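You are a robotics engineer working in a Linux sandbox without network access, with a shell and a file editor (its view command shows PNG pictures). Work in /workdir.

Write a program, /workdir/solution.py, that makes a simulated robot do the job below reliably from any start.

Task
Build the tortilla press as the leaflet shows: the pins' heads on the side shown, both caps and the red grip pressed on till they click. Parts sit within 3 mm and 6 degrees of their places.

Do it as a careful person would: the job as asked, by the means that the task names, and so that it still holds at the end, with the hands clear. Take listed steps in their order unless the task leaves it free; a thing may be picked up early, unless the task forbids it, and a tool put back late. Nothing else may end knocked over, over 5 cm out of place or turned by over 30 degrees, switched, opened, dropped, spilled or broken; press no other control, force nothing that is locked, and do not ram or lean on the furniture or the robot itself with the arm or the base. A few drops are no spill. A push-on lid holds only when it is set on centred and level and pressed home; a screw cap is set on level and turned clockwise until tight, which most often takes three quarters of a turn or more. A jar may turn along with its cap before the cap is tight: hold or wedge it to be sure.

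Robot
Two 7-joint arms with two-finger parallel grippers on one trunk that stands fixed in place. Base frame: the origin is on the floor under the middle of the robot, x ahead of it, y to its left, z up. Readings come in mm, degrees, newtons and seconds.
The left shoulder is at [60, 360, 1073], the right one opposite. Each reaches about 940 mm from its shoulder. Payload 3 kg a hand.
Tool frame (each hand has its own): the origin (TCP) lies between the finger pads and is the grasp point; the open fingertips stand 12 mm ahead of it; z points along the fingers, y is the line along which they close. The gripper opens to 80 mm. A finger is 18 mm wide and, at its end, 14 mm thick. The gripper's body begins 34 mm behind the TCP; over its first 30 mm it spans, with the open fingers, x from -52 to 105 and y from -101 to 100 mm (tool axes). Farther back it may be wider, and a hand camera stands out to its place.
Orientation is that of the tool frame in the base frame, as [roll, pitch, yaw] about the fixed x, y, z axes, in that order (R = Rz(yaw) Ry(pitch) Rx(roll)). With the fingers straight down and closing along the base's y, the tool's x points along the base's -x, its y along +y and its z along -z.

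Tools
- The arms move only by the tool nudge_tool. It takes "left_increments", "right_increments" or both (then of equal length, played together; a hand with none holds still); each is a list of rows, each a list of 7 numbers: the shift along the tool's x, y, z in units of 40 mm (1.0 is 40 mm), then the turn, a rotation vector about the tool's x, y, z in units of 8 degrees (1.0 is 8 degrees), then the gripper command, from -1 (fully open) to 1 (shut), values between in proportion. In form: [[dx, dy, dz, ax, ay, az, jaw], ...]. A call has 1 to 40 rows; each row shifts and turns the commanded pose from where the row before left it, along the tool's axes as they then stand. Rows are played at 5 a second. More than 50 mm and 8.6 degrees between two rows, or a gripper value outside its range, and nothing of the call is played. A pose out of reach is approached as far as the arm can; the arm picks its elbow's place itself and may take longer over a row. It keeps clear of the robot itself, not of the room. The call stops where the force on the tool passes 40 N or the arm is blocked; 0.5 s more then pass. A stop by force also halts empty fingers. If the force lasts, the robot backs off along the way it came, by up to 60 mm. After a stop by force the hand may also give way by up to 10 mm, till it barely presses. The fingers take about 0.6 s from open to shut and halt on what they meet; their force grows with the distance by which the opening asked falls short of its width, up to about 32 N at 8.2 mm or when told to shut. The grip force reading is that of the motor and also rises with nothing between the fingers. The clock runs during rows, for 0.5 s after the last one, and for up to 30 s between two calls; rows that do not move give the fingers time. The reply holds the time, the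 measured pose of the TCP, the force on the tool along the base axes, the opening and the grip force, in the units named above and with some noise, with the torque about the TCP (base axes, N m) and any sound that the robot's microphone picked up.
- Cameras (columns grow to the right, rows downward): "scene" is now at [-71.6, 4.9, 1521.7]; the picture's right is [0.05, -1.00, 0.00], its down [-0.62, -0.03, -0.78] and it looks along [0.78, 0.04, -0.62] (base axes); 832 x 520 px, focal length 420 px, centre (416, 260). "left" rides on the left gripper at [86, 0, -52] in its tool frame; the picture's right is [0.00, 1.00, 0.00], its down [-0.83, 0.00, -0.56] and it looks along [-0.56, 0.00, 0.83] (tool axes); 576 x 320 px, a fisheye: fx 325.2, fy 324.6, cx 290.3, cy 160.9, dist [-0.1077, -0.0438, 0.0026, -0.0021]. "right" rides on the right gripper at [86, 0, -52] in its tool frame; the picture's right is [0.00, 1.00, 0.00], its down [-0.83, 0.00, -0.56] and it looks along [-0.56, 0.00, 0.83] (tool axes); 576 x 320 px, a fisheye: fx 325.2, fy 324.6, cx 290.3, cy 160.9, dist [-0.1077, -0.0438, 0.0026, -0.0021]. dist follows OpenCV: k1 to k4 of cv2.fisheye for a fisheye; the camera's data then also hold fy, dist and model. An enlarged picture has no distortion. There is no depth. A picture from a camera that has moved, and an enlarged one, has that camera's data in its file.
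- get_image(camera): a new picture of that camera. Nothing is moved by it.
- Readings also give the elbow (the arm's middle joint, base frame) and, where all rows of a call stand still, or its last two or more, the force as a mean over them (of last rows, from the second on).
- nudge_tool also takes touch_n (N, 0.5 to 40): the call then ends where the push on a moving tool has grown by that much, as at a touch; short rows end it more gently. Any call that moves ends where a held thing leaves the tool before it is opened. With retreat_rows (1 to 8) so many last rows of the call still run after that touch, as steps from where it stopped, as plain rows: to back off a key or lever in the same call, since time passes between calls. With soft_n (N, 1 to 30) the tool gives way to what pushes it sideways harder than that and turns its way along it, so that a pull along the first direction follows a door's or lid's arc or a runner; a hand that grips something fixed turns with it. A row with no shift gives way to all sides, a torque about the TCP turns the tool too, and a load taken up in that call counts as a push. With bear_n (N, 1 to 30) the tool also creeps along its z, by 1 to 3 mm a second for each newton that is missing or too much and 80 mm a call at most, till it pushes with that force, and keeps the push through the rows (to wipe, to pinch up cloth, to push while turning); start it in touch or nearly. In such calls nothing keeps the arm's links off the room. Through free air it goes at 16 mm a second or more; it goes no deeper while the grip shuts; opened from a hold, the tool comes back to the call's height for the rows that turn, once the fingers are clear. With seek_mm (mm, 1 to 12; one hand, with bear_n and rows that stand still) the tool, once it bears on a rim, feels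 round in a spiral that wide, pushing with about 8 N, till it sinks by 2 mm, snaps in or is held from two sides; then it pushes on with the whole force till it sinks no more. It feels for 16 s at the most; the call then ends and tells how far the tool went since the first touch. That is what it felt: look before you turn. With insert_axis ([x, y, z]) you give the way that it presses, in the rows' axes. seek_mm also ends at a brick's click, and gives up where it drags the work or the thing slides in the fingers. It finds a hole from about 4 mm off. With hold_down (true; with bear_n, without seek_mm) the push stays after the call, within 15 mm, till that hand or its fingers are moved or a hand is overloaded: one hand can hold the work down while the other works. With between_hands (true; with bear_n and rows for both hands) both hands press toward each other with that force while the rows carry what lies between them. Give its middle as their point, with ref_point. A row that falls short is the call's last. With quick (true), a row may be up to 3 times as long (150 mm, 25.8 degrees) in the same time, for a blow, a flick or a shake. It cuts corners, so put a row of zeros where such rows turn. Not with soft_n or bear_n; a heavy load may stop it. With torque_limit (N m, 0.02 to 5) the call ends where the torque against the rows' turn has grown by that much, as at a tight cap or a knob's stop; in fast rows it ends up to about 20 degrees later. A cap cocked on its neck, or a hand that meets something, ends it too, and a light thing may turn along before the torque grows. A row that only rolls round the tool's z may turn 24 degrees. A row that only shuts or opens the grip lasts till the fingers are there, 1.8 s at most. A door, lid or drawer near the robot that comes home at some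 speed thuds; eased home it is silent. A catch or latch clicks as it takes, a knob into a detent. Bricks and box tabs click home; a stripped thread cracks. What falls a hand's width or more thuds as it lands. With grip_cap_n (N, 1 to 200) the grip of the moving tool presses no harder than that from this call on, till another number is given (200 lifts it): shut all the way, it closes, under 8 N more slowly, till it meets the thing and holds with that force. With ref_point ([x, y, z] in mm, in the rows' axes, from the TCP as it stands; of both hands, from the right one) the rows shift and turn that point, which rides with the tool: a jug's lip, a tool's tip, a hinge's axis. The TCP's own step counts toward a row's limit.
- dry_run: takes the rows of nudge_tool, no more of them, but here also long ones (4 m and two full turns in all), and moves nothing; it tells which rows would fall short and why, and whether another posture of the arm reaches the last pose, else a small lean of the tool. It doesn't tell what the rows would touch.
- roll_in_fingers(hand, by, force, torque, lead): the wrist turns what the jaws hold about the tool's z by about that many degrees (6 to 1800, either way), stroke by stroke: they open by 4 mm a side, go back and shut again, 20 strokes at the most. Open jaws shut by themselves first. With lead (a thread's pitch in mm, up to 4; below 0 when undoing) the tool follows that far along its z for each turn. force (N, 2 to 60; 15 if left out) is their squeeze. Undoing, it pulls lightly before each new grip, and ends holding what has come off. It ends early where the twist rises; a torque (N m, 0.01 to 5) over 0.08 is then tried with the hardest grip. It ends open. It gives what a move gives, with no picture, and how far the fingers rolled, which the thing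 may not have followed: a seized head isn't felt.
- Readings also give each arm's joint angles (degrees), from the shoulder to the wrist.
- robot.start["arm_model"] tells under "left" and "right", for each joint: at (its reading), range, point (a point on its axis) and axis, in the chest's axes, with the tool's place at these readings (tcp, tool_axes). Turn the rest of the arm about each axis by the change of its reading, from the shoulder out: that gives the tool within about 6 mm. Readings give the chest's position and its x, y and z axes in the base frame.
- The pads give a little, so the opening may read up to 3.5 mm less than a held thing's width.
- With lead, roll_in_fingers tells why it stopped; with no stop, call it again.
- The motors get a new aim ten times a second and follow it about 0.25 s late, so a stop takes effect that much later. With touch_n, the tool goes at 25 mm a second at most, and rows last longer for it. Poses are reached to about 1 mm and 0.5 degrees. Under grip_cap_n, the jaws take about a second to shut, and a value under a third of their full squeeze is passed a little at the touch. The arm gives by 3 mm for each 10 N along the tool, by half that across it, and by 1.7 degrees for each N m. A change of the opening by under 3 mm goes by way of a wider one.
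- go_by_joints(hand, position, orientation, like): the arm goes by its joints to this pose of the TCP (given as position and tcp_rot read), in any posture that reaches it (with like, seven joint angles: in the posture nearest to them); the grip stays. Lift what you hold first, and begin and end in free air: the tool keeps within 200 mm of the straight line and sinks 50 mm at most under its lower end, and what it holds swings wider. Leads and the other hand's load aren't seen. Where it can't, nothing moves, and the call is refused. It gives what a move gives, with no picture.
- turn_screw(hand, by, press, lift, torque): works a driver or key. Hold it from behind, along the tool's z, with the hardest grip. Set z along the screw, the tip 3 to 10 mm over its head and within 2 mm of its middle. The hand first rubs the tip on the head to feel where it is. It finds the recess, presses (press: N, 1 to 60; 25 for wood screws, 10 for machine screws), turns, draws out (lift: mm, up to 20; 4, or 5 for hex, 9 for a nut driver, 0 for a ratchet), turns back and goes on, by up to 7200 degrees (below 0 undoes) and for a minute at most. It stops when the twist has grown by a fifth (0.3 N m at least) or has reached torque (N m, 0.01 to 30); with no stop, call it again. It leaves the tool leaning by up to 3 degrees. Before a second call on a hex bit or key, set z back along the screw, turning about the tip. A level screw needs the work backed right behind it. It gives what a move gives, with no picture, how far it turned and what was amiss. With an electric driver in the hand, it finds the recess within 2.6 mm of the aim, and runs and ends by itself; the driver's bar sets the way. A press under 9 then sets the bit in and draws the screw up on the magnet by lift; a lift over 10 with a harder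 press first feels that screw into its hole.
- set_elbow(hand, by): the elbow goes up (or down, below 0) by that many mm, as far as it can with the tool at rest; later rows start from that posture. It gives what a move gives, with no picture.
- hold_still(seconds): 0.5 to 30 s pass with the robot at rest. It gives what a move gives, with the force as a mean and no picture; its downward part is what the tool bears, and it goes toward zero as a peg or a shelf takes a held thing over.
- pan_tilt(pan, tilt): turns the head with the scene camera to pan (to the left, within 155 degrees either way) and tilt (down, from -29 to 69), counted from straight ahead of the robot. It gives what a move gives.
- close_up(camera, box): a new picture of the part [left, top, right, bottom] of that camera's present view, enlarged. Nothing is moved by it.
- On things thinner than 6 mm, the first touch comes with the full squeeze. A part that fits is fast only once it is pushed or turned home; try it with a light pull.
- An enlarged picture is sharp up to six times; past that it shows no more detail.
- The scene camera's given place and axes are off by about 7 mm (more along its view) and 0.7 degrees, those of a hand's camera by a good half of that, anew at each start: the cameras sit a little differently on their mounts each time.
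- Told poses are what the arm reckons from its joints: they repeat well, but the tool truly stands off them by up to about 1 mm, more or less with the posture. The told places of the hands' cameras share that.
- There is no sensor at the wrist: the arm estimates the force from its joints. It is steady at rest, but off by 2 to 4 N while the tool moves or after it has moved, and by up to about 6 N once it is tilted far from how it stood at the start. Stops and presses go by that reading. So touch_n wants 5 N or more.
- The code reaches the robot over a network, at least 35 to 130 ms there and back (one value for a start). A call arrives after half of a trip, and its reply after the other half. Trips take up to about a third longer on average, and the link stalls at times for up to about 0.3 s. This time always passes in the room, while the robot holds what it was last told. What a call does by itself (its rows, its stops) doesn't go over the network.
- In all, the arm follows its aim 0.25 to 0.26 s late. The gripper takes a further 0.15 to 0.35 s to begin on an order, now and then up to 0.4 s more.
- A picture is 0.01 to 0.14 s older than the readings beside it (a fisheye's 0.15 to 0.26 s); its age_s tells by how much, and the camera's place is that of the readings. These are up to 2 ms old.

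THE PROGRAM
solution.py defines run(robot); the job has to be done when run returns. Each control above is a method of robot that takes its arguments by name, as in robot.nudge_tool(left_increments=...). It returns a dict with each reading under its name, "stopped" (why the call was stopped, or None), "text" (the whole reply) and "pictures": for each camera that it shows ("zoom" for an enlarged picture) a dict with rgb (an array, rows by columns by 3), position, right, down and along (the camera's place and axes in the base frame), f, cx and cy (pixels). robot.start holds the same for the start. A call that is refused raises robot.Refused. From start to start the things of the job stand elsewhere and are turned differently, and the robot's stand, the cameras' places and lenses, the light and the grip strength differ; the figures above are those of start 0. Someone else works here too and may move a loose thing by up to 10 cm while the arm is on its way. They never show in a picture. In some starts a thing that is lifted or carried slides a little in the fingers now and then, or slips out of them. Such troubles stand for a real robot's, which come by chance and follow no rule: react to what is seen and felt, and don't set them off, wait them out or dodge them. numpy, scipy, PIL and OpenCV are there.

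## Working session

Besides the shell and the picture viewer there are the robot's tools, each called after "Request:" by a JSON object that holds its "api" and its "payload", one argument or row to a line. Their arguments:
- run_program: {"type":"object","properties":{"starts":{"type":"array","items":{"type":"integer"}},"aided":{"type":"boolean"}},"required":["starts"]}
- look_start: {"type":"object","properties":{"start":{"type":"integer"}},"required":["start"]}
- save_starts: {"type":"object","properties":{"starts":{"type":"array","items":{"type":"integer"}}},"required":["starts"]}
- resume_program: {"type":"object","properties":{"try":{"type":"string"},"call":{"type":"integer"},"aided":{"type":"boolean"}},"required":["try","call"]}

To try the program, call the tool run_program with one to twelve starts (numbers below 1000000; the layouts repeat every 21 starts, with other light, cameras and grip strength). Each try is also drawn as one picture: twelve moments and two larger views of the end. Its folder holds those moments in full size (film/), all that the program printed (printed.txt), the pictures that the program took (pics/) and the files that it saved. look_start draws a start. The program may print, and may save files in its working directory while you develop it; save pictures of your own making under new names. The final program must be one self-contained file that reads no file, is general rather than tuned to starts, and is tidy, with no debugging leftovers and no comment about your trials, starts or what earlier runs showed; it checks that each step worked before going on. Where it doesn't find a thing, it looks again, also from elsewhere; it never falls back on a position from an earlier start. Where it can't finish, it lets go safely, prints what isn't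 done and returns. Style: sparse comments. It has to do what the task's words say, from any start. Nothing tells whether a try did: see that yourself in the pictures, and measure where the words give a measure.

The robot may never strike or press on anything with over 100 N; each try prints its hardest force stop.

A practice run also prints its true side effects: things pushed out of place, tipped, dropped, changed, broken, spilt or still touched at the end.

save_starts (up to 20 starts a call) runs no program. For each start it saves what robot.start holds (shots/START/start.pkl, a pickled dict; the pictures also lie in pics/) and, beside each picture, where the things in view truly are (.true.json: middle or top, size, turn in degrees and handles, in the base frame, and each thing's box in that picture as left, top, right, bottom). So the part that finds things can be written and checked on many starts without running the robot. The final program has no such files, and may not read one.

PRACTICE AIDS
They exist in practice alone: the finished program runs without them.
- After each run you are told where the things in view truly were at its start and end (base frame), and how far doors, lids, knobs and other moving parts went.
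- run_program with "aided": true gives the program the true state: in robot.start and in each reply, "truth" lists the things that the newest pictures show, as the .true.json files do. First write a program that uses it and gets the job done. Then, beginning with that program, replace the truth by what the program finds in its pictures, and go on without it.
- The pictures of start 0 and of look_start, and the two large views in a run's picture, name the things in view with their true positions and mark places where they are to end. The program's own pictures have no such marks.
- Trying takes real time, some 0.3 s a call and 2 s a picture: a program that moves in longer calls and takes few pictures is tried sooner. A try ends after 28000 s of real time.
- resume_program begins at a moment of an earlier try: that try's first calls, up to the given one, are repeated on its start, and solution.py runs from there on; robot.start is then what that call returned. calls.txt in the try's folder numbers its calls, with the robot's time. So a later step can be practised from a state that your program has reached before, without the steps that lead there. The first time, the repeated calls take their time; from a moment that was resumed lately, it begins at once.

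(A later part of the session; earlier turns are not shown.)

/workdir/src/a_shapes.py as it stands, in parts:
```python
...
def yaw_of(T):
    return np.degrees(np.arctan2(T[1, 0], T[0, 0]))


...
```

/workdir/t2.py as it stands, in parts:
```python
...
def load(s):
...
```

```bash
cd /workdir; cat src/d_arm.py; cat src/e_plan.py
```

```text
# ---------------------------------------------------------------- the arms and cameras

MOUNT = frame((86.1, 0, -51.6), Rotation.from_matrix([[0, -0.827, -0.5622], [1, 0, 0], [0, -0.5622, 0.827]]).as_matrix())
DOWN = np.diag([1.0, -1, -1])


def hull_points(x0, x1, y0, y1, z0, z1, step, padding):
    points = grid(*[np.linspace(a, b, int(np.ceil((b - a) / step)) + 1) for a, b in ((x0, x1), (y0, y1), (z0, z1))])
    points = points[((points == points.min(0)) | (points == points.max(0))).any(1)]
    return np.c_[points, np.full(len(points), padding)]


# Points on the hand in the tool frame, each with the room that it is to keep.
PALM = np.vstack([hull_points(-22, 22, -101, 101, -60, -34, 9, 2), hull_points(-32, 32, -101, 101, -100, -60, 16, 4),
                  hull_points(-52, -30, -17, 17, -90, -34, 9, 2), hull_points(74, 111, -14, 14, -85, -48, 9, 4),
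                  hull_points(32, 74, -9, 9, -110, -68, 12, 3), hull_points(-50, 50, -50, 50, -280, -100, 30, 8)])
FINGER = np.vstack([hull_points(-9, 9, 0, 14, -6, 9, 4, 0.7), hull_points(-6, 6, 0, 13, 11, 12, 4, 0.7),
                    hull_points(-10, 10, 10, 21, -14, -13, 5, 1), hull_points(-10, 10, 13, 27, -33, -21, 6, 1)])


def hand_points(opening):
    finger = FINGER + [0, opening / 2, 0, 0]
    return np.vstack([PALM, finger, finger * [1, -1, 1, 1]])


def pointing(heading, tilt=0, lean=0):
    """Fingers down with the camera toward a heading; tilt raises the camera, lean turns about the tool's x."""
    return rot(Z * heading) @ rot(X * lean) @ rot(Y * -tilt) @ DOWN


class Arm:
    """One arm: its readings, its kinematics and its camera."""

    def __init__(self, side, start):
        self.side, self.sign = side, 1 if side == 'left' else -1
        model, chest = start['arm_model'][side], frame(start['chest position'], np.array(start['chest axes']).T)
        self.zero, self.limits = np.array(model['at']), np.array(model['range'])
        self.hubs, self.axes = apply(chest, model['point']), unit(np.array(model['axis']) @ chest[:3, :3].T)
        self.tool = chest @ frame(model['tcp'], Rotation.from_matrix(np.array(model['tool_axes']).T).as_matrix())
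        self.roll_sense = np.sign(self.axes[6] @ self.tool[:3, 2])
        self.lens = start['pictures'][side]
        self.mount, self.grey = MOUNT, grey_of(self.lens['rgb'])
        self.asked, self.load = 80, None
        self.read(start)

    def read(self, reply):
        def value(name):
            return np.array(reply[f'{self.side}_{name}'], float)
        self.pose = frame(value('position'), Rotation.from_euler('xyz', value('tcp_rot'), degrees=True).as_matrix())
        self.joints, self.force = value('joint angles'), value('contact_force')
        self.opening = float(value('gripper_width'))

    def forward(self, joints):
        turns = rot(self.axes * (joints - self.zero)[:, None])
        R, p, axes, hubs = np.eye(3), np.zeros(3), np.zeros((7, 3)), np.zeros((7, 3))
        for i in range(7):
            axes[i], hubs[i] = R @ self.axes[i], R @ self.hubs[i] + p
            R = R @ turns[i]
            p = hubs[i] - R @ self.hubs[i]
        return frame(p, R) @ self.tool, axes, hubs

    def posture(self, goal):
        """Joint angles for a pose with the elbow up, and the place of the wrist; None if it is out of easy reach."""
        out = goal[:3, 3] - self.hubs[0]
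        if norm(out) > 920:
            return None
        joints = np.array([-self.sign * np.degrees(np.arctan2(out[1], out[0])), 25, 0, 80, 0, 90, 0])
        joints[6] = self.roll_sense * turn_of(inv(self.forward(joints)[0]) @ goal)[2]
        for _ in range(16):
            T, axes, hubs = self.forward(joints)
            error = np.r_[goal[:3, 3] - T[:3, 3], 200 * np.radians(turn_of(goal @ inv(T))), -np.radians(joints[2]) * 50]
            if norm(error) < 1:
                joints[6] = wrap(joints[6] - self.limits[6].mean()) + self.limits[6].mean()
                spare = np.minimum(joints - self.limits[:, 0], self.limits[:, 1] - joints)
                return (joints, hubs[4]) if spare.min() > 9 and joints[3] > 36 else None
            J = np.vstack([np.cross(axes, T[:3, 3] - hubs).T, 200 * axes.T, 50 * np.eye(7)[2]])
            step = np.degrees(np.linalg.solve(J.T @ J + 20 * np.eye(7), J.T @ error))
            joints = joints + step * min(1, 25 / abs(step).max())
            joints[3] = max(joints[3], 30)
        return None

    def leg(self, start, end, stride, pitch=7.0):
        """Poses along a straight line; a long roll goes the way round that the wrist allows."""
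        tip = swing(start[:3, 2], end[:3, 2])
        roll = turn_of(start[:3, :3].T @ rot(-tip) @ end[:3, :3])[2]
        if abs(roll) > 20 and (b := self.posture(end)):
            a = self.posture(start) if apart(start, self.pose)[1] > 5 else None
            wanted = self.roll_sense * (b[0][6] - (a[0] if a else self.joints)[6])
            roll = wanted + wrap(roll - wanted)
        shift = end[:3, 3] - start[:3, 3]
        n = int(max(1, np.ceil(max(norm(shift) / stride, np.hypot(norm(tip), roll) / pitch))))
        shares = np.cumsum([0.4] + [1] * n + [0.4]) / (n + 0.8) if n > 2 else np.arange(1, n + 1) / n
        return [frame(start[:3, 3] + s * shift, rot(s * tip) @ start[:3, :3] @ rot(Z * s * roll)) for s in shares]

    def rows(self, poses):
        steps = [inv(a) @ b for a, b in zip([self.pose] + poses, poses)]
        return [[*map(float, s[:3, 3] / 40), *map(float, turn_of(s) / 8), 1 - self.asked / 40] for s in steps]

    def box(self, points):
        """The part of the fisheye picture that holds these points."""
        lens, q = self.lens, apply(inv(self.pose @ self.mount), points)
        angle = np.minimum(np.arctan2(norm(q[:, :2], axis=1), q[:, 2]), 1.1)
        radius = angle * (1 + sum(k * angle ** (2 * i + 2) for i, k in enumerate(lens['dist'])))
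        pixels = unit(q[:, :2]) * radius[:, None] * [lens['f'], lens['fy']] + [lens['cx'], lens['cy']]
        size = np.array(lens['rgb'].shape[1::-1])
        lo, hi = np.clip(pixels.min(0) - 6, 0, size), np.clip(pixels.max(0) + 6, 0, size)
        half = np.minimum(max((hi - lo).max(), 90), size) / 2
        middle = np.clip((lo + hi) / 2, half, size - half)
        return [int(v) for v in np.r_[middle - half, middle + half]]


class Body:
    """The calls to the robot."""

    def __init__(self, robot):
        self.robot = robot
        self.left, self.right = self.arms = [Arm(side, robot.start) for side in ('left', 'right')]
        self.scene_error, self.clicks = np.eye(4), 0

    def other(self, arm):
        return self.left if arm is self.right else self.right

    def call(self, name, **arguments):
        try:
            reply = getattr(self.robot, name)(**arguments)
        except self.robot.Refused as refusal:
            raise Setback(f'{name} was refused: {refusal}') from None
        if 'left_position' in reply:
            for arm in self.arms:
                arm.read(reply)
        self.clicks += 'click' in reply['text']
        return reply

    def play(self, paths, pause=0, **options):
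        """Plays a path for each arm given; tells why it was stopped, if it was."""
        length = max(map(len, paths.values())) + pause
        rows = {arm: arm.rows(path + (path[-1:] or [arm.pose]) * (length - len(path))) for arm, path in paths.items()}
        for first in range(0, length, 40):
            chunk = {f'{arm.side}_increments': rows[arm][first:first + 40] for arm in rows}
            if stopped := self.call('nudge_tool', **chunk, **options)['stopped']:
                return stopped
        return None

    def follow(self, arm, path):
        stopped = self.play({arm: path}, 1)
        distance, angle = apart(arm.pose, path[-1])
        if stopped or distance > 12 or angle > 4:
            raise Setback(f'the {arm.side} hand did not get to its place ({stopped})')

    def go(self, arm, goal, stride=25):
        self.follow(arm, arm.leg(arm.pose, goal, stride))

    def trim(self, arm, goal, within=0.35):
        for _ in range(4):
            if np.all(np.array(apart(arm.pose, goal)) < (within, 0.7 * within)):
                break
            self.go(arm, goal, 10)

    def feel(self, arm, goal, force=8, stride=5):
        """Goes straight toward a pose and stops at a touch; tells whether it touched."""
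        return bool(self.play({arm: arm.leg(arm.pose, goal, stride)}, touch_n=force))

    def set_jaws(self, arm, opening):
        arm.asked = float(opening)
        self.play({arm: []}, 3)

    def zoom(self, camera, box):
        return self.call('close_up', camera=camera, box=box)['pictures']['zoom']

    def shoot(self, arm, points):
        picture = self.zoom(arm.side, arm.box(points))
        return Shot(picture['rgb'], picture['f'], (picture['cx'] - 0.5, picture['cy'] - 0.5), arm.pose @ arm.mount,
                    arm.grey, [(finger_shape(arm.opening), arm.pose)])

    def calibrate(self, arm):
        """Finds how the camera sits on the hand from where it sees the finger pads."""
        arm.mount = MOUNT
        fingers = finger_shape(arm.opening)
        shot = self.shoot(arm, apply(arm.pose, grid([-14, 14], [-1, 1], [-6, 12]) * [1, arm.opening / 2 + 22, 1]))
        shot.pose, shot.screen = MOUNT, []
        (_, T), = search(shot, fingers, [np.eye(4)], grid(*[spread(11, 1)] * 3), 1)
        T, support = fit([shot], fingers, T, (4, 4, 4, 0.4, 0.3, 0.4), 1, prior=np.eye(4))
        arm.mount = inv(T) @ MOUNT
        return support > 0.75

    def panorama(self, ahead):
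        """The scene picture with enlarged tiles set in along the counter."""
        whole = self.call('get_image', camera='scene')['pictures']['scene']
        height, width = whole['rgb'].shape[:2]
        rgb = cv2.resize(whole['rgb'], None, fx=3, fy=3, interpolation=cv2.INTER_CUBIC).astype(np.float32)
        f, centre, pose = 3 * whole['f'], 3 * np.array([whole['cx'], whole['cy']]) - 0.5, camera_pose(whole)
        for left, y in ((24, 650), (264, 100), (504, -400)):
            q = apply(inv(pose), [ahead, y, COUNTER_HEIGHT + 20])
            top = int(np.clip(whole['cy'] + whole['f'] * q[1] / q[2] - 85, 0, height - 170))
            tile = self.zoom('scene', [left, top, left + 272, top + 170])
            scale = f / tile['f']
            warp = np.c_[scale * np.eye(2), centre - scale * (np.array([tile['cx'], tile['cy']]) - 0.5)]
            fade = np.pad(np.ones(np.array(tile['rgb'].shape[:2]) - 40, np.float32), 20, 'linear_ramp')
            fade, tile = (cv2.warpAffine(image, warp, (3 * width, 3 * height)) for image in (fade, tile['rgb']))
            gain = np.median((rgb[fade > 0.99][::9] + 1) / (tile[fade > 0.99][::9] + 1.0), 0)
            rgb += fade[..., None] * (tile * gain.astype(np.float32) - rgb)
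        return Shot(np.clip(rgb, 0, 255).astype(np.uint8), f, centre, pose @ self.scene_error, grey_of(whole['rgb']))


# ---------------------------------------------------------------- choosing grasps and ways

# Where a part may be held: the point, the axis that the fingers close along (None: any, for round parts), the width.
HOLDS = {
    'plate': [((5, 0, 30.5), Y, 32)],
    'block': [((0, 0, 0), Y, 56), ((0, 0, 0), X, 40), ((0, 0, 0), Z, 30)],
    'lever': [((-25, 0, 0), Y, 32), ((-40, 0, 0), Y, 32), ((10, 0, 0), Y, 32), ((0, 0, 0), Z, 22)],
    'grip': [((-5, 0, 0), None, 28)],
    'cap': [((-3, 0, 0), None, 22)],
    'pin': [((-42.5, 0, 0), None, 22), ((36, 0, 0), None, 8), ((-10, 0, 0), None, 8)],
}
# Where the parts belong on the base, the way that they go in, and from how far.
SEATS = {
    'plate': (frame((-17.9, 0, 32.6)), -Z, 86),
    'block': (frame((53.8, 0, 67.8)), -Z, 22),
    'lever': (frame((-10.8, 0, 94)), -Z, 36),
    'low pin': (level(-109.2, -2.7, 62.4, 90), Y, 85),
    'low cap': (level(-109.2, 43.6, 62.2, -90), -Y, 18),
    'high pin': (level(105.2, -2.7, 93.8, 90), Y, 85),
    'high cap': (level(105.2, 43.6, 93.6, -90), -Y, 18),
    'grip': (frame((-152.3, 0, 94)), X, 35),
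}


class Grasp:
    def __init__(self, tool, thing, width):
        self.tool, self.width = tool, width
        self.held = inv(tool) @ thing.pose
        self.opening = min(width + (16 if width > 10 else 10), 80)
        self.back = 140 if thing.shape.radius > 100 else 75


def backed(T, distance):
    return T @ frame((0, 0, -distance))


class Planner:
    def __init__(self, room):
        self.room = room

    def gap(self, points, ignore=()):
        """The least room left between padded points and the counter, the walls and the things."""
        room, p, padding = self.room, points[:, :3], points[:, 3]
        free = np.minimum(np.maximum(p[:, 2] - room.top, room.front - 10 - p[:, 0]), room.front + 495 - p[:, 0])
        free = np.minimum(free, np.maximum(p[:, 1] - (room.right - 52), room.front - 220 - p[:, 0]))
        for thing in room.known(*ignore):
            T = thing.pose
            near = norm(p - apply(T, thing.shape.centre), axis=1) < thing.shape.radius + 40
            if near.any():
                distance = thing.shape.distance(apply(inv(T), p[near])) - (10 if thing is room.leaflet else 0)
                free[near] = np.minimum(free[near], distance)
        return (free - padding).min()

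    def hand_gap(self, tool, opening, load=None, ignore=()):
        points = hand_points(opening)
        if load is not None:
            points = np.vstack([points, np.c_[apply(load.local, load.shape.skin), np.zeros(len(load.shape.skin))]])
        return self.gap(np.c_[apply(tool, points[:, :3]), points[:, 3]], [load, *ignore])

    def reaches(self, arm, *poses):
        for T in poses:
            found = arm.posture(T)
            if not found or (found[1][1] < self.room.right + 40 and found[1][0] > self.room.front - 300):
                return False
        return True

    def grasps(self, thing, upright):
        """Ways to take a thing as it lies, the plainest first."""
        T, options = thing.pose, []
        for rank, (point, axis, width) in enumerate(HOLDS[thing.kind]):
            if axis is not None:
                closings = [T[:3, :3] @ axis] if abs(T[2, :3] @ axis) < 0.3 else []
            elif abs(T[2, 0]) < 0.5:
                closings = [unit(np.cross(Z, T[:3, 0]))]
            else:
                closings = [T[:3, :3] @ rot(X * a) @ Z for a in (0, 60, 120)]
            leans = (0, 8, -8, 15, -15, 22, -22) if width < 10 else (0,)
            for closing, side, tilt, lean, rise in itertools.product(
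                    closings, (1, -1), (0, 6, -6, 12, -12, 18, -18, 25, 33, 42), leans, (2, 4, 5.5, 7, 9, 11)):
                if rise <= (11 if axis is not None else 7):
                    heading = np.degrees(np.arctan2(-side * closing[0], side * closing[1]))
                    cost = 30 * rank + abs(tilt - upright) / 3 + abs(lean) / 2 + rise + 3 * (rot(Z * heading)[:, 0] @ T[:3, 0] > 0)
                    options.append((cost, point, width, heading, tilt, lean, rise))
        for _, point, width, heading, tilt, lean, rise in sorted(options, key=lambda o: o[0]):
            centre = frame(apply(T, point), pointing(heading, tilt, lean))
            yield Grasp(shifted(centre, rise * pointing(heading, 0, lean)[:, 2] * -1), thing, width)

    def grasp(self, arm, thing, usable, upright=0):
        """The plainest grasp that is free, in reach and good for what comes next."""
        spoilt = []
        for grasp in self.grasps(thing, upright):
            turn = grasp.tool[:3, :3]
            if any(np.allclose(turn, R) and norm(grasp.tool[:3, 3] - p) < 12 for R, p in spoilt):
                continue
            if not self.reaches(arm, grasp.tool, backed(grasp.tool, grasp.back)):
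                spoilt.append((turn, grasp.tool[:3, 3]))
            elif all(self.hand_gap(backed(grasp.tool, d), grasp.opening) > 0 for d in (0, 12, 30, 60)) and usable(grasp):
                return grasp
        return None

    def seating(self, arm, thing, held, width, seat):
        """The pose of the hand when what it holds is home, or None if it can't bring it there."""
        home, way, distance = SEATS[seat]
        base = self.room.base.pose
        home, way = base @ home, base[:3, :3] @ way
        if thing.shape.period:
            tool = home @ inv(held)
            sideways = np.cross(Z, home[:3, 0])
            roll = np.degrees(np.arctan2(tool[:3, 2] @ sideways, -tool[2, 2]))
            away = np.sign(sideways[0]) if thing.kind != 'grip' else 1
            leans = (15, 22, 8, 0, 30) if thing.kind != 'grip' else (0, -10, 10)
            tools = [turned(tool, home[:3, 0] * (away * lean - roll), home[:3, 3]) for lean in leans]
        else:
            flips = [np.eye(3)] + {'block': [rot(Z * 180), rot(X * 180), rot(Y * 180)],
                                   'lever': [rot(X * 180)]}.get(thing.kind, [])
            tools = [home @ frame(R=flip) @ inv(held) for flip in flips]
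        for tool in tools:
            staged = shifted(tool, -way * distance)
            if (tool[2, 2] < -0.5 and self.reaches(arm, tool, staged)
                    and all(self.hand_gap(T, opening, ignore=[thing]) > 0
                            for T, opening in ((tool, width), (tool, width + 9), (staged, width)))):
                return tool
        return None

    def within_reach(self, arm, T):
        inward = unit((arm.hubs[0] - T[:3, 3]) * [1, 1, 0])
        return next((U for U in (shifted(T, inward * d) for d in range(0, 160, 20)) if self.reaches(arm, U)), T)

    def way(self, arm, goal, stride):
        """A path up, across and down to a pose, as low as is safe."""
        start, opening = arm.pose, max(arm.opening, arm.asked)
        for height, detour in itertools.product((60, 90, 125, 160, 200, 250), (0, 90)):
            high = [self.within_reach(arm, shifted(T, Z * max(0, self.room.top + height - T[2, 3]) - X * detour))
                    for T in (start, goal)]
            across = arm.leg(*high, stride)
            least = min(14, *(self.hand_gap(T, opening, arm.load) - 1 for T in high)) if height > 160 else 14
            if all(self.hand_gap(T, opening, arm.load) > least for T in thinned(np.array(across), 24)):
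                up = arm.leg(start, high[0], stride) if apart(start, high[0])[0] > 1 else []
                down = arm.leg(high[1], goal, stride) if apart(goal, high[1])[0] > 1 else []
                ends = min(0, self.hand_gap(start, opening, arm.load), self.hand_gap(goal, opening, arm.load))
                if all(self.hand_gap(T, opening, arm.load) > ends - 1 for T in up + down):
                    return up + across + down
        raise Setback(f'there is no free way for the {arm.side} hand')

    def slide_gap(self, path):
        """The least room that the base keeps from loose things on its way along these poses."""
        room = self.room
        rim = thinned(room.base.shape.solids[0].edges[:, 0], 16)
        rim = np.vstack([hull_points(-126, 126, -85, 85, 4, 28, 8, 0)[:, :3], rim])
        rim = rim[(abs(rim[:, :2]) > (120, 80)).any(1)]
        riders = [room.base] + [t for t in room.things if t.carrier is not None]
        least = np.inf
        for thing in room.known(*riders):
            for T in path:
                if norm(T[:3, 3] - apply(thing.pose, thing.shape.centre)) < thing.shape.radius + 190:
                    inside = room.base.shape.solids[0].distance(apply(inv(T) @ thing.pose, thing.shape.skin))
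                    least = min(least, inside.min(), thing.shape.distance(apply(inv(thing.pose) @ T, rim)).min())
        return least

    def slides(self, yaw, wanted_y):
        """Free ways to slide the base to the front of the counter at a yaw, the best first."""
        room, start = self.room, self.room.base.pose
        (x, y), now = start[:2, 3], yaw_of(start)
        margin = min(9, self.slide_gap([start]) - 2)

        def line(*stops):
            return [level(*(a[:2] + (b[:2] - a[:2]) * s), start[2, 3], a[2] + (b[2] - a[2]) * s)
                    for a, b in zip(np.array(stops), np.array(stops)[1:])
                    for s in np.linspace(0, 1, int(max(norm(b[:2] - a[:2]) / 9, abs(b[2] - a[2]) / 3.5)) + 2)[1:]]

        short = wrap(yaw - now)
        for end_y in sorted(wanted_y + spread(130, 10), key=lambda v: abs(v - wanted_y)):
            end = room.front + 132, end_y
            if self.slide_gap([level(*end, start[2, 3], yaw)]) < 12:
                continue
            if abs(short) < 25:
                routes = [[(*end, now + short)], [(end[0], y, now + short), (*end, now + short)],
                          [(x, end_y, now + short), (*end, now + short)]]
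            else:
                routes = [[(room.front + dx, end_y + dy, now), (room.front + dx, end_y + dy, now + by), (*end, now + by)]
                          for dy in (0, 20, 40, -20, 70) for dx in (115, 95, 75) for by in (short, short - 360 * np.sign(short))]
            for route in routes:
                path = line((x, y, now), *route)
                if self.slide_gap(path[::2]) > margin:
                    yield path
```

View /workdir/start0/pics/000_scene.png

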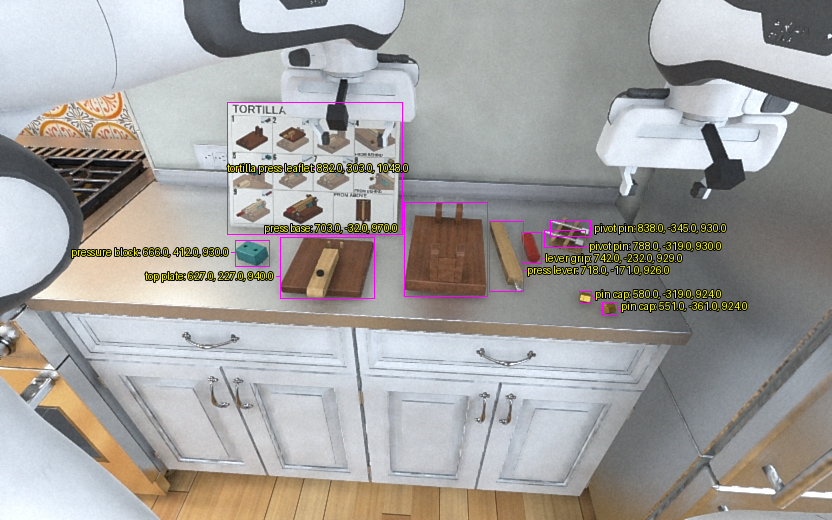

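```bash
cd /workdir; cat t2.py; cat t3.py; cat t4.py; ls pics | head -80; ls runs; ls shots/0 shots/0/pics
```

```text
import pickle,json,glob,sys,time
exec(open('src/a_shapes.py').read()+open('src/b_vision.py').read()+open('src/c_room.py').read())
def load(s):
    L=pickle.load(open(f'runs/{"009" if s<10 else "010"}_start{s}/log.pkl','rb'))
    T=json.load(open(glob.glob(f'shots/{s}/pics/*scene*.true.json')[0]))['things']
    tr={}
    for t in T:
        k=t['name'].split()[-1]
        if k not in SHAPES: continue
        x,y,z=t['centre']; a=t['yaw']+{'lever':180,'grip':180,'cap':-90,'rest':180,'leaflet':90}.get(k,0)
        P=level(x,y,915+SHAPES[k].height+(5.2 if k=='pin' else 0),a)
        if k=='rest': P=P@frame((12.7,0,0))
        if k=='leaflet': P=P@frame((-96.5,0,0))
        tr.setdefault(k,[]).append(P)
    return L,tr
def pose_of(c): return frame(c['position'],Rotation.from_matrix(np.c_[c['right'],c['down'],c['along']]).as_matrix())
def pano(L):
    c=L[0]['zoom']; k=832/272
    rgb=cv2.resize(c['rgb'],None,fx=k,fy=k,interpolation=cv2.INTER_CUBIC); f=c['f']*k; ctr=np.array([c['cx'],c['cy']])*k
    for l in L[1:4]:
        z=l['zoom']; s=f/z['f']; o=ctr-.5-s*(np.array([z['cx'],z['cy']])-.5)
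        M=np.array([[s,0,o[0]],[0,s,o[1]]]); size=rgb.shape[1::-1]
        tile=cv2.warpAffine(z['rgb'],M,size,borderMode=cv2.BORDER_REPLICATE).astype(np.float32)
        w=cv2.warpAffine(np.minimum(cv2.distanceTransform(np.pad(np.ones((518,830),np.uint8),1),cv2.DIST_L1,3)/20,1),M,size)[...,None]
        m=w[...,0]==1; gain=np.median((rgb[m]+1.)/(tile[m]+1),0)
        rgb=np.clip(rgb*(1-w)+tile*gain*w,0,255).astype(np.uint8)
    return Shot(rgb,f,ctr-.5,pose_of(c),grey_of(c['rgb']))
def overlay(shot,items,cover=()):
    im=shot.rgb.copy()
    for shape,T in items:
        p,n,w=shot.edges(shape,T,cover,500)
        for q,a in zip(shot.project(apply(T,p)),w): cv2.circle(im,tuple(np.round(q*8).astype(int)),6,(0,255,0) if a==1 else (0,160,255),-1,cv2.LINE_AA,3)
    return im
def sheet(ims,name,cols=3):
    ims=list(ims)
    while len(ims)%cols: ims.append(ims[0]*0)
    cv2.imwrite(name,np.vstack([np.hstack(ims[k:k+cols]) for k in range(0,len(ims),cols)])[...,::-1])
if __name__=='__main__':
  st={}; ims=[]
  for s in range(20):
    L,tr=load(s); sh=pano(L); out=[]; items=[]; t0=time.time(); off=np.zeros(3)
    for k in SHAPES:
        for P in tr.get(k,[]):
            S=SHAPES[k]; step=4 if S.radius>100 else 2
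            (sc,T),*_=search(sh,S,[shifted(P,off)],grid(spread(30 if k=='base' else 14,step),spread(30 if k=='base' else 14,step),[0]),step)
            T,sup=fit([sh],S,T,(10,10,10 if k=='base' else 3,.5,.5,3),step)
            if k=='base': off=T[:3,3]-P[:3,3]
            out.append(f"{k} {sc:.2f} {sup:.2f}"); items.append((S,T))
            for c,cl in S.inner.items():
                rays=unit(apply(inv(T),sh.pose[:3,3])-cl); cov=np.any([q.blocks(cl,rays)&(q.colour!=c) for q in S.solids],0)
                u=sh.project(apply(T,cl[~cov])); st.setdefault((k,c),[]).append(chroma(sh.sample(sh.rgb,u[None])[0])-sh.grey)
    print(s,np.round(off),np.round(sh.grey,2),' '.join(out),round(time.time()-t0,1))
    if s in (4,12): ims.append(overlay(sh,items)[300:1100,500:2100])
  for k,v in st.items():
    a=np.vstack(v); print(k,np.round(np.percentile(a,[5,25,50,75,95],axis=0).T,2).tolist())
  sheet(ims,'pics/a.png',1)
from t2 import *
ims=[]
for s in map(int,sys.argv[1:] or range(20)):
    L,tr=load(s); sh=pano(L); t0=time.time(); R=Room(); R.find_counter(sh); R.find(sh,R.leaflet,10); R.find(sh,R.base,10); out=[]
    seen=R.base.pose; R.base.pose=tr['base'][0]; sh.pose=sh.pose@R.register(sh,seen); R.leaflet.local=None; R.find_counter(sh); R.survey(sh)
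    for t in R.things:
        if t.local is None: out.append(t.kind+' LOST'); continue
        if t.kind not in tr: out.append(f"{t.kind} {t.merit:.2f}"); continue
        P=min(tr[t.kind],key=lambda P:apart(P,t.pose)[0]); d=norm(t.pose[:3,3]-P[:3,3]); a=wrap(yaw_of(t.pose)-yaw_of(P),180 if t.kind=='block' else 360)
        out.append(f"{t.kind} {t.merit:.2f}/{d:.0f}"+(f" !!{a:.0f}" if d>15 or abs(a)>6 else ''))
    print(s,np.round([R.front,R.right,*(R.leaflet.pose[:2,3]-[R.front,R.right])]),' '.join(out),round(time.time()-t0,1),flush=True)
    if sys.argv[1:]: ims.append(overlay(sh,[(t.shape,t.pose) for t in R.known()])[400:1000,500:2100])
if ims: sheet(ims,'pics/a.png',1)
from t2 import *
NOM=frame([86.1,0,-51.6],Rotation.from_matrix(np.array([[0,1,0],[-.827,0,-.5622],[-.5622,0,.827]]).T).as_matrix())
def shot(z,pose,grey=np.zeros(2)): return Shot(z['rgb'],z['f'],(z['cx']-.5,z['cy']-.5),pose,grey)
def calibrate(pics):
    shots=[(shot(z,NOM),finger_shape(w)) for z,w in pics]
    shifts=grid(*[spread(10,1)]*3); T=np.eye(4)
    sc=sum(Matcher(s,f,f.centre,10,1).scores(T,shifts) for s,f in shots)
    return shifts[sc.argmax()],sc.max()/len(shots),shots
if __name__=='__main__':
    L=pickle.load(open('runs/008_start1/log.pkl','rb'))
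    cal=None
    for r in (1,):
        pics=[(L[i]['zoom'],L[i]['w']) for i in (9,10)]
        d,sc,shots=calibrate(pics); print(d,sc)
        T,sup=fit([s for s,_ in shots],shots[0][1],frame(d),(4,4,4,.4,.4,.4),1,prior=np.eye(4)); print(T[:3,3],turn_of(T),sup)
    M=inv(T)@NOM
    S=[shot(L[i]['zoom'],frame(*L[i]['pose'])@M) for i in (21,22,23)]
    P=[]
    for x,y in ((820,-381),(876,-379)):
        Q,sup=fit(S,SHAPES['pin'],level(x,y,929.7,93),(3,3,3,.3,.3,2),2); P.append(Q); print(Q[:3,3],yaw_of(Q),sup)
    R=frame((P[0][:3,3]+P[1][:3,3])/2-Z*14.7,P[0][:3,:3]); print(norm(P[0][:3,3]-P[1][:3,3]))
    ims=[]
    for s in S:
        xs=np.arange(-60,60,.25); ys=np.arange(-80,80,.25)
        for z in (5.2,17):
            im=s.sample(s.rgb,s.project(apply(R,grid(xs,ys,[z]))).reshape(len(xs),len(ys),2))
            im[::40,::4]=(255,0,255); im[::4,::40]=(255,0,255); ims.append(im)
    sheet(ims[:4],'pics/a.png',2)
a.png
b.png
c.png
mont0.png
mont1.png
002_start1
003_start0
003_start1
004_start0
004_start1
005_start0
006_start0
007_start0
008_start1
009_start0
009_start1
009_start2
009_start3
009_start4
009_start5
009_start6
009_start7
009_start8
009_start9
010_start10
010_start11
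010_start12
010_start13
010_start14
010_start15
010_start16
010_start17
010_start18
010_start19
shots/0:
pics
start.pkl

shots/0/pics:
000_left.json
000_left.png
000_left.true.json
000_right.json
000_right.png
000_right.true.json
000_scene.json
000_scene.png
000_scene.true.json
```

```bash
cd /workdir; python3 -c "
from t2 import *
L,tr=load(4)
print(L[4].keys())
im=L[4]['zoom']['rgb']; print(im.shape)
cv2.imwrite('pics/a.png',cv2.resize(im,None,fx=1.6,fy=1.6,interpolation=cv2.INTER_CUBIC)[...,::-1])
for s in range(20):
    L,tr=load(s)
    print(s,' | '.join(k+' '+' '.join('%.0f,%.0f,%.0f'%(P[0,3],P[1,3],yaw_of(P)) for P in v) for k,v in tr.items()))
"; cat shots/0/pics/000_scene.true.json | head -60; ls runs/006_start0 runs/006_start0/pics | head -60
```

```text
dict_keys(['tag', 'hand', 'zoom', 'box', 'r'])
(520, 832, 3)
0 base 703,-32,178 | plate 627,227,-2 | block 666,412,157 | lever 718,-171,6 | pin 788,-319,62 838,-345,62 | grip 742,-232,2 | cap 580,-319,-106 551,-361,-72 | leaflet 786,303,0
1 base 746,-76,4 | plate 650,199,79 | block 659,390,-19 | lever 735,-205,1 | pin 820,-381,93 876,-379,93 | grip 593,-301,-1 | cap 725,-276,-59 655,-422,-63
2 base 725,70,173 | plate 674,335,-94 | block 544,447,-178 | lever 727,-71,-0 | pin 838,-155,83 893,-162,83 | grip 710,-132,16 | cap 684,-242,-105 535,-163,-96 | rest 866,-159,83 | leaflet 782,410,0
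3 base 797,83,2 | plate 619,351,76 | block 634,540,178 | lever 726,-62,-9 | pin 833,-253,114 884,-231,114 | grip 751,-163,-5 | cap 609,-130,-86 623,-309,-116 | leaflet 750,453,0
4 base 829,72,-3 | plate 694,302,-82 | block 630,529,-74 | lever 770,-76,-3 | pin 760,-205,101 815,-194,101 | grip 649,-138,6 | cap 628,-231,-90 626,-295,-124 | rest 788,-201,101
5 base 752,78,1 | plate 645,376,-92 | block 645,601,-135 | lever 754,-52,-1 | pin 811,-146,50 854,-182,50 | grip 584,-158,-9 | cap 540,-86,-106 609,-309,-119 | leaflet 765,390,1 | rest 832,-164,50
6 base 750,-76,172 | plate 652,139,-176 | block 588,373,-147 | lever 709,-210,0 | pin 778,-322,123 825,-292,123 | grip 626,-275,9 | cap 637,-330,-73 639,-389,-119 | leaflet 782,260,0 | rest 802,-307,123
7 base 796,15,-1 | plate 657,247,104 | block 595,437,-129 | lever 791,-124,6 | pin 783,-258,78 838,-269,78 | grip 582,-146,-0 | cap 657,-294,-64 561,-354,-80 | leaflet 782,360,0
8 base 766,23,171 | plate 696,296,-99 | block 624,499,-60 | lever 759,-110,0 | pin 751,-293,58 798,-322,58 | grip 784,-199,-9 | cap 608,-186,-85 675,-217,-111 | rest 774,-308,58
9 base 781,39,-175 | plate 641,262,178 | block 600,415,62 | lever 736,-105,-5 | pin 733,-290,69 785,-310,69 | grip 725,-195,-24 | cap 619,-220,-91 570,-316,-120 | rest 759,-300,69
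10 base 760,12,-1 | plate 642,262,11 | block 595,560,10 | lever 738,-133,-1 | pin 734,-286,52 778,-320,52 | grip 586,-199,13 | cap 622,-255,-124 561,-321,-77 | rest 756,-304,52 | leaflet 782,360,0
11 base 698,74,170 | plate 657,393,76 | block 676,585,-136 | lever 709,-60,-0 | pin 835,-153,116 885,-128,116 | grip 706,-154,27 | cap 754,-224,-71 657,-281,-57 | rest 860,-142,116
12 base 756,135,-7 | plate 650,454,-98 | block 614,660,48 | lever 740,-16,-8 | pin 855,-113,80 910,-123,80 | grip 645,-93,15 | cap 724,-218,-58 679,-285,-110 | leaflet 780,463,2 | rest 883,-119,80
13 base 822,-22,-6 | plate 765,238,-96 | block 740,470,-12 | lever 798,-172,-3 | pin 783,-332,104 837,-318,104 | grip 690,-240,14 | cap 647,-299,-112 691,-409,-80 | rest 810,-326,104 | leaflet 882,310,0
14 base 775,21,178 | plate 605,257,99 | block 669,453,-158 | lever 797,-135,-1 | pin 745,-284,52 789,-318,52 | grip 572,-123,1 | cap 637,-165,-76 631,-339,-53 | rest 766,-302,52
15 base 755,22,5 | plate 644,267,-69 | block 664,503,-172 | lever 759,-127,-1 | pin 720,-308,102 774,-296,102 | grip 617,-197,-15 | cap 621,-260,-125 573,-279,-96 | rest 747,-303,102 | leaflet 789,363,1
16 base 841,-30,2 | plate 616,301,-50 | block 554,101,-108 | lever 769,-169,-2 | pin 790,-333,92 846,-331,92 | grip 708,-234,13 | cap 585,-290,-118 635,-345,-74
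17 base 811,135,-2 | plate 616,406,-79 | block 708,676,-100 | lever 775,-26,-4 | pin 803,-201,94 859,-197,94 | grip 738,-112,-14 | cap 589,-54,-115 606,-107,-72 | rest 831,-199,94
18 base 808,-21,-6 | plate 650,270,169 | block 704,480,-26 | lever 728,-166,-3 | pin 719,-369,127 763,-335,127 | grip 595,-254,2 | cap 611,-298,-108 629,-417,-100 | leaflet 782,310,0 | rest 741,-353,127
19 base 768,24,3 | plate 643,291,-89 | block 641,530,-176 | lever 714,-117,-5 | pin 830,-298,98 885,-290,98 | grip 707,-221,-25 | cap 542,-250,-56 619,-281,-102 | rest 858,-295,98
{"time_s": 0.0, "things": [{"name": "press base", "centre": [703.0, -32.0, 970.0], "size": [252.0, 170.0, 110.0], "yaw": 178.0, "tilt": 0, "foot_top_z": [915.0, 1025.0], "box": [404, 202, 487, 296]}, {"name": "top plate", "centre": [627.0, 227.0, 940.0], "size": [208.0, 170.0, 50.0], "yaw": -2.0, "tilt": 0, "foot_top_z": [915.0, 965.0], "box": [280, 237, 374, 298]}, {"name": "pressure block", "centre": [666.0, 412.0, 930.0], "size": [40.0, 56.0, 30.0], "yaw": 157.0, "tilt": 0, "foot_top_z": [915.0, 945.0], "box": [235, 240, 269, 266]}, {"name": "press lever", "centre": [718.0, -171.0, 926.0], "size": [22.0, 32.0, 254.0], "yaw": -174.0, "tilt": 90, "foot_top_z": [915.0, 937.0], "box": [489, 221, 523, 291]}, {"name": "pivot pin", "centre": [788.0, -319.0, 930.0], "size": [19.0, 22.0, 97.0], "yaw": 62.0, "tilt": 90, "foot_top_z": [920.0, 939.0], "box": [544, 230, 585, 247]}, {"name": "pivot pin", "centre": [838.0, -345.0, 930.0], "size": [19.0, 22.0, 97.0], "yaw": 62.0, "tilt": 90, "foot_top_z": [920.0, 939.0], "box": [550, 220, 590, 236]}, {"name": "lever grip", "centre": [742.0, -232.0, 929.0], "size": [28.0, 28.0, 85.0], "yaw": -178.0, "tilt": 90, "foot_top_z": [915.0, 943.0], "box": [521, 232, 541, 263]}, {"name": "pin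 cap", "centre": [580.0, -319.0, 924.0], "size": [19.0, 22.0, 20.0], "yaw": -16.0, "tilt": 90, "foot_top_z": [915.0, 934.0], "box": [579, 291, 591, 303]}, {"name": "pin cap", "centre": [551.0, -361.0, 924.0], "size": [19.0, 22.0, 20.0], "yaw": 18.0, "tilt": 90, "foot_top_z": [915.0, 934.0], "box": [602, 302, 617, 314]}, {"name": "tortilla press leaflet", "centre": [882.0, 303.0, 1048.0], "size": [420.0, 193.0, 265.0], "yaw": -90.0, "tilt": 0, "foot_top_z": [915.0, 1180.0], "box": [227, 102, 402, 234]}]}runs/006_start0:
calls.txt
film
film.png
log.pkl
pics
printed.txt
solution.py

runs/006_start0/pics:
000_left.json
000_left.png
000_right.json
000_right.png
000_scene.json
000_scene.png
006_left.json
006_left.png
007_zoom.json
007_zoom.png
011_left.json
011_left.png
012_zoom.json
012_zoom.png
017_left.json
017_left.png
019_zoom.json
019_zoom.png
025_left.json
025_left.png
026_zoom.json
026_zoom.png
031_left.json
031_left.png
032_zoom.json
032_zoom.png
038_left.json
038_left.png
039_zoom.json
039_zoom.png
045_left.json
045_left.png
046_zoom.json
046_zoom.png
052_left.json
052_left.png
053_zoom.json
053_zoom.png
060_left.json
060_left.png
061_zoom.json
061_zoom.png
067_left.json
067_left.png
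068_zoom.json
068_zoom.png
071_left.json
071_left.png
072_zoom.json
072_zoom.png
```

View /workdir/pics/a.png

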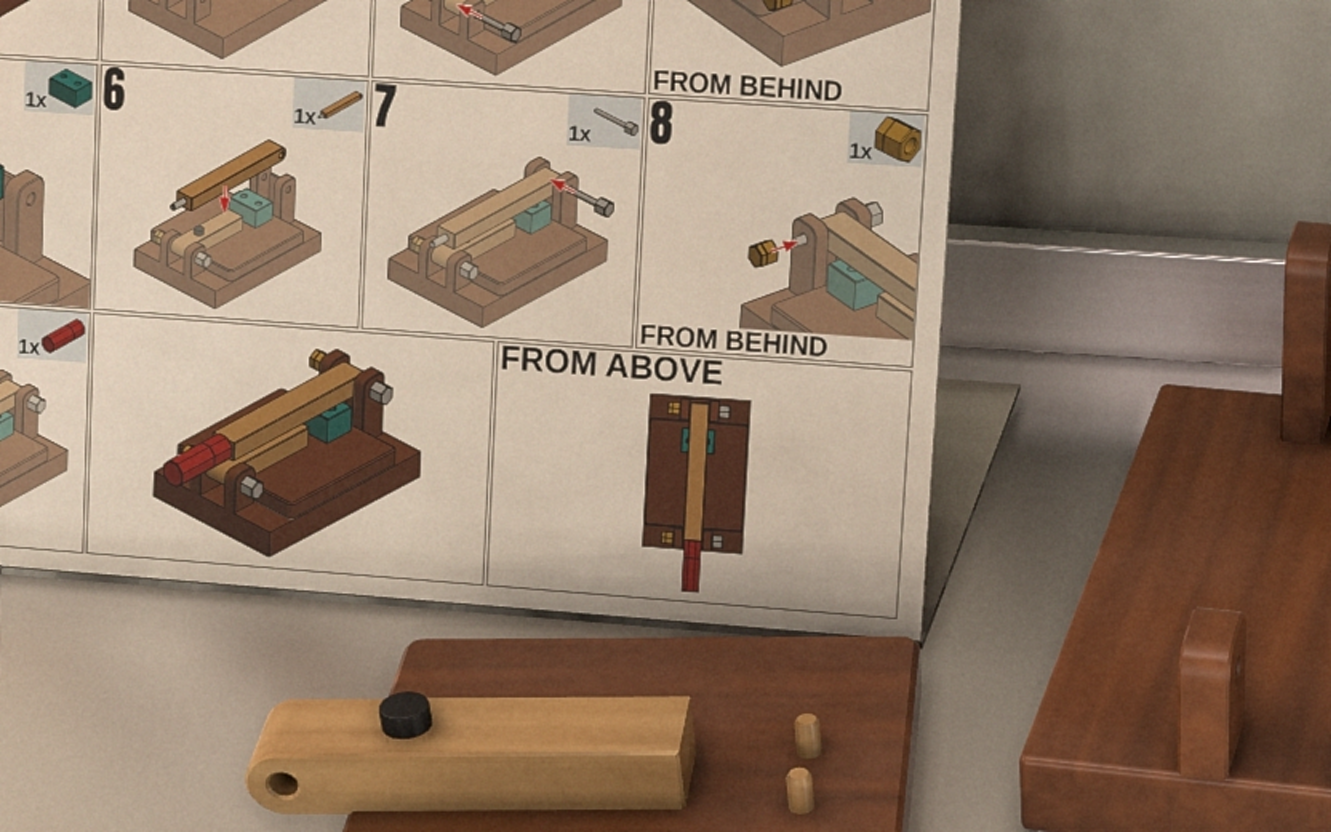

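```bash
cd /workdir; cat runs/007_start0/printed.txt | cut -c1-400 | head -60; tail -30 runs/007_start0/solution.py; python3 - <<'E'
import pickle
S=pickle.load(open('shots/0/start.pkl','rb'))
print(S.keys()); print(S['text'][:1500]); print(S['arm_model']['right'])
print({k:(v if k!='rgb' else v.shape) for k,v in S['pictures']['left'].items()})
E
```

```text
left err [ 1.1 -1.  -0.3] [-0.   0.1 -0. ] None [2.5, -27.7, -17.7, 126.1, -8.3, 80.6, -11.8]
right err [-0.2 -0.2  0.4] [0.2 0.1 0.3] None [-85.1, -48.5, 75.2, 82.1, 49.1, 106.5, 91.4]
right err [-0.2 -0.1  0.4] [-0.2 -0.4 -0.5] None [-80.1, -34.6, 84.5, 84.4, 34.9, 97.4, 8.1]
right err [-0.1  0.3  0.6] [-0.1  0.2  0.1] None [-82.3, -18.2, 100.4, 84.9, 17.7, 91.8, -70.7]
right err [-0.1 -0.2 -0.3] [ 0.1 -0.2  0.1] None [-89.2, -11.4, 112.7, 85.7, 10.7, 90.0, -156.0]
right err [-0.4 -0.3 -0.8] [-0.2 -0.   0. ] None [-96.6, -52.1, 104.5, 58.6, -10.0, 117.6, -84.0]
right err [ 0.5 -0.2  0.5] [0.4 0.1 0.1] None [-89.9, -20.2, 103.7, 90.3, 19.4, 84.7, -77.0]
zero [600.6, -99.9, 1200.4] [-179.6, -0.2, -90.1] [1.1, 1.4, -2.1]
zero [600.6, -99.9, 1200.4] [-179.6, -0.2, -90.1] [1.2, 1.5, -2.4]
zero [600.6, -99.9, 1200.4] [-179.6, -0.2, -90.1] [1.3, 1.7, -2.3]
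step [600.7, -101.0, 1200.3] [-179.6, -0.2, -90.1] [1.0, 1.2, -1.7]
step [600.7, -100.8, 1200.3] [-179.6, -0.2, -90.1] [1.0, 0.9, -2.0]
step [600.7, -100.8, 1200.3] [-179.6, -0.2, -90.1] [0.8, 0.9, -2.5]
step [600.7, -100.8, 1200.3] [-179.6, -0.2, -90.1] [0.7, 0.9, -2.5]
step [600.7, -100.8, 1200.3] [-179.6, -0.2, -90.1] [0.7, 1.0, -2.5]
step [600.9, -99.7, 1200.3] [-179.6, -0.2, -90.1] [0.0, 0.4, -1.7]
step [600.7, -99.8, 1198.5] [-179.6, -0.2, -90.1] [-0.3, 0.2, -1.0]
step [600.7, -99.8, 1196.7] [-179.6, -0.2, -90.1] [0.4, 1.0, -0.6]
step [600.7, -99.7, 1194.8] [-179.6, -0.2, -90.1] [0.7, 1.1, 0.7]
step [600.7, -99.7, 1196.9] [-179.5, -0.2, -90.1] [1.1, -0.2, -1.2]
step [600.7, -99.7, 1199.0] [-179.5, -0.2, -90.1] [1.1, -0.2, -1.8]
step [600.7, -99.8, 1201.0] [-179.6, -0.2, -90.1] [1.5, -0.2, -2.0]
hold [600.7, -99.8, 1200.9] [-179.6, -0.2, -90.1] [1.4, -0.2, -1.6]
    def shot(s,h,T,rad,tag,full=False):
        s.robot.hold_still(seconds=0.5)
        if full or True:
            r=s.robot.get_image(camera=h); c=r['pictures'][h]
        q=proj(c,T); d=np.linalg.norm(np.asarray(T)-c['position']); w=rad/d*325
        H,W=c['rgb'].shape[:2]
        b=[int(max(0,q[0]-w*1.8)),int(max(0,q[1]-w)),int(min(W,q[0]+w*1.8)),int(min(H,q[1]+w))]
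        r=s.robot.close_up(camera=h,box=b); z=r['pictures']['zoom']
        print(tag,b,r['text'][:10],round(z['f']))
        s.log.append(dict(tag=tag,hand=h,pose=pose(s.r,h),zoom=z,full=c))
    def save(s,n='log.pkl'): pickle.dump(s.log,open(n,'wb'))
def run(robot):
    d=D(robot)
    d.go('left',[450,500,1200],tool(180,0))
    robot.pan_tilt(pan=0,tilt=20)
    for phi,pitch in ((90,0),(180,0),(270,0),(360,0),(270,60)):
        d.go('right',[560,-60,1250],tool(phi,pitch))
        p,R=pose(d.r,'right')
        c=robot.get_image(camera='scene')['pictures']['scene']; q=proj(c,p-R[:,2]*110)
        z=robot.close_up(camera='scene',box=[int(q[0]-150),int(q[1]-95),int(q[0]+150),int(q[1]+95)])['pictures']['zoom']
        d.log.append(dict(zoom=z,pose=(p,R)))
    d.go('right',[600,-100,1200],tool(270,0))
    for i in range(3):
        d.r=robot.nudge_tool(right_increments=[[0,0,0,0,0,0,-1]]*2); print('zero',d.r['right_position'],d.r['right_tcp_rot'],d.r['right_contact_force'])
    for k in (1,1,1,-1,-1,-1):
        d.r=robot.nudge_tool(right_increments=[[k*.4/40,0,0,0,0,0,-1]]); print('step',d.r['right_position'],d.r['right_tcp_rot'],d.r['right_contact_force'])
    for k in (1,1,1,-1,-1,-1):
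        d.r=robot.nudge_tool(right_increments=[[0,0,k*2/40,0,0,0,-1]]); print('step',d.r['right_position'],d.r['right_tcp_rot'],d.r['right_contact_force'])
    d.r=robot.hold_still(seconds=2); print('hold',d.r['right_position'],d.r['right_tcp_rot'],d.r['right_contact_force'])
    d.save()
dict_keys(['stopped', 'text', 't', 'left_position', 'left_tcp_rot', 'left_contact_force', 'left_moment', 'left_gripper_width', 'left_grip_force', 'left_joint angles', 'left_elbow', 'right_position', 'right_tcp_rot', 'right_contact_force', 'right_moment', 'right_gripper_width', 'right_grip_force', 'right_joint angles', 'right_elbow', 'chest position', 'chest axes', 'head pan, tilt', 'pictures', 'arm_model'])
t: 0.0
left_position: [571.7, 138.1, 1253.3]
left_tcp_rot: [179.9, 0.0, -180.0]
left_contact_force: [0.0, 0.0, 0.0]
left_moment: [0.0, 0.0, 0.0]
left_gripper_width: 80.0
left_grip_force: 0.1
left_joint angles: [18.7, 0.2, 4.8, 91.4, -0.1, 88.4, 23.5]
left_elbow: [137.1, 327.0, 1389.0]
right_position: [447.4, -304.8, 1252.7]
right_tcp_rot: [-180.0, 0.0, 180.0]
right_contact_force: [0.0, 0.0, 0.0]
right_moment: [0.0, 0.0, 0.0]
right_gripper_width: 80.0
right_grip_force: 0.0
right_joint angles: [1.4, -29.4, 4.9, 121.0, 2.4, 88.4, 5.7]
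right_elbow: [-24.0, -355.0, 1389.1]
chest position: [-0.1, 0.1, 1073.0]
chest axes: [[1.0, 0.0, 0.0], [0.0, 1.0, 0.0], [0.0, 0.0, 1.0]]
head pan, tilt: [3.1, 38.4]
{'at': [1.44, -29.43, 4.92, 120.97, 2.45, 88.4, 5.71], 'range': [[-164.0, 164.0], [-99.0, 99.0], [-164.0, 164.0], [6.0, 174.0], [-164.0, 164.0], [-33.0, 179.0], [-209.0, 119.0]], 'point': [[60.0, -360.0, 0.0], [60.0, -360.0, 0.0], [-95.2, -363.9, 275.2], [-23.8, -355.0, 315.6], [360.1, -313.5, 387.1], [360.1, -313.5, 387.1], [447.7, -304.8, 280.0]], 'axis': [[0.0, 0.0, 1.0], [-0.0251, 0.9997, 0.0], [-0.4912, -0.0124, 0.871], [-0.0997, 0.9941, -0.0421], [0.9947, 0.0986, -0.0285], [-0.0986, 0.9951, 0.0006], [-0.0005, 0.0005, -1.0]], 'slides': [False, False, False, False, False, False, False], 'tcp': [447.6, -304.7, 180.0], 'tool_axes': [[-1.0, 0.0008, 0.0005], [0.0008, 1.0, 0.0005], [-0.0005, 0.0005, -1.0]]}
{'position': array([ 485.5,  138.1, 1304.7]), 'right': array([-2.4e-03,  1.0e+00,  3.0e-04]), 'down': array([0.8269, 0.0018, 0.5624]), 'along': array([ 0.5624,  0.0017, -0.8269]), 'f': 325.2, 'cx': 290.3, 'cy': 160.9, 'fy': 324.6, 'dist': array([-0.1077, -0.0438,  0.0026, -0.0021]), 'model': 'fisheye', 'age_s': 0.185, 'rgb': (320, 576, 3)}
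```

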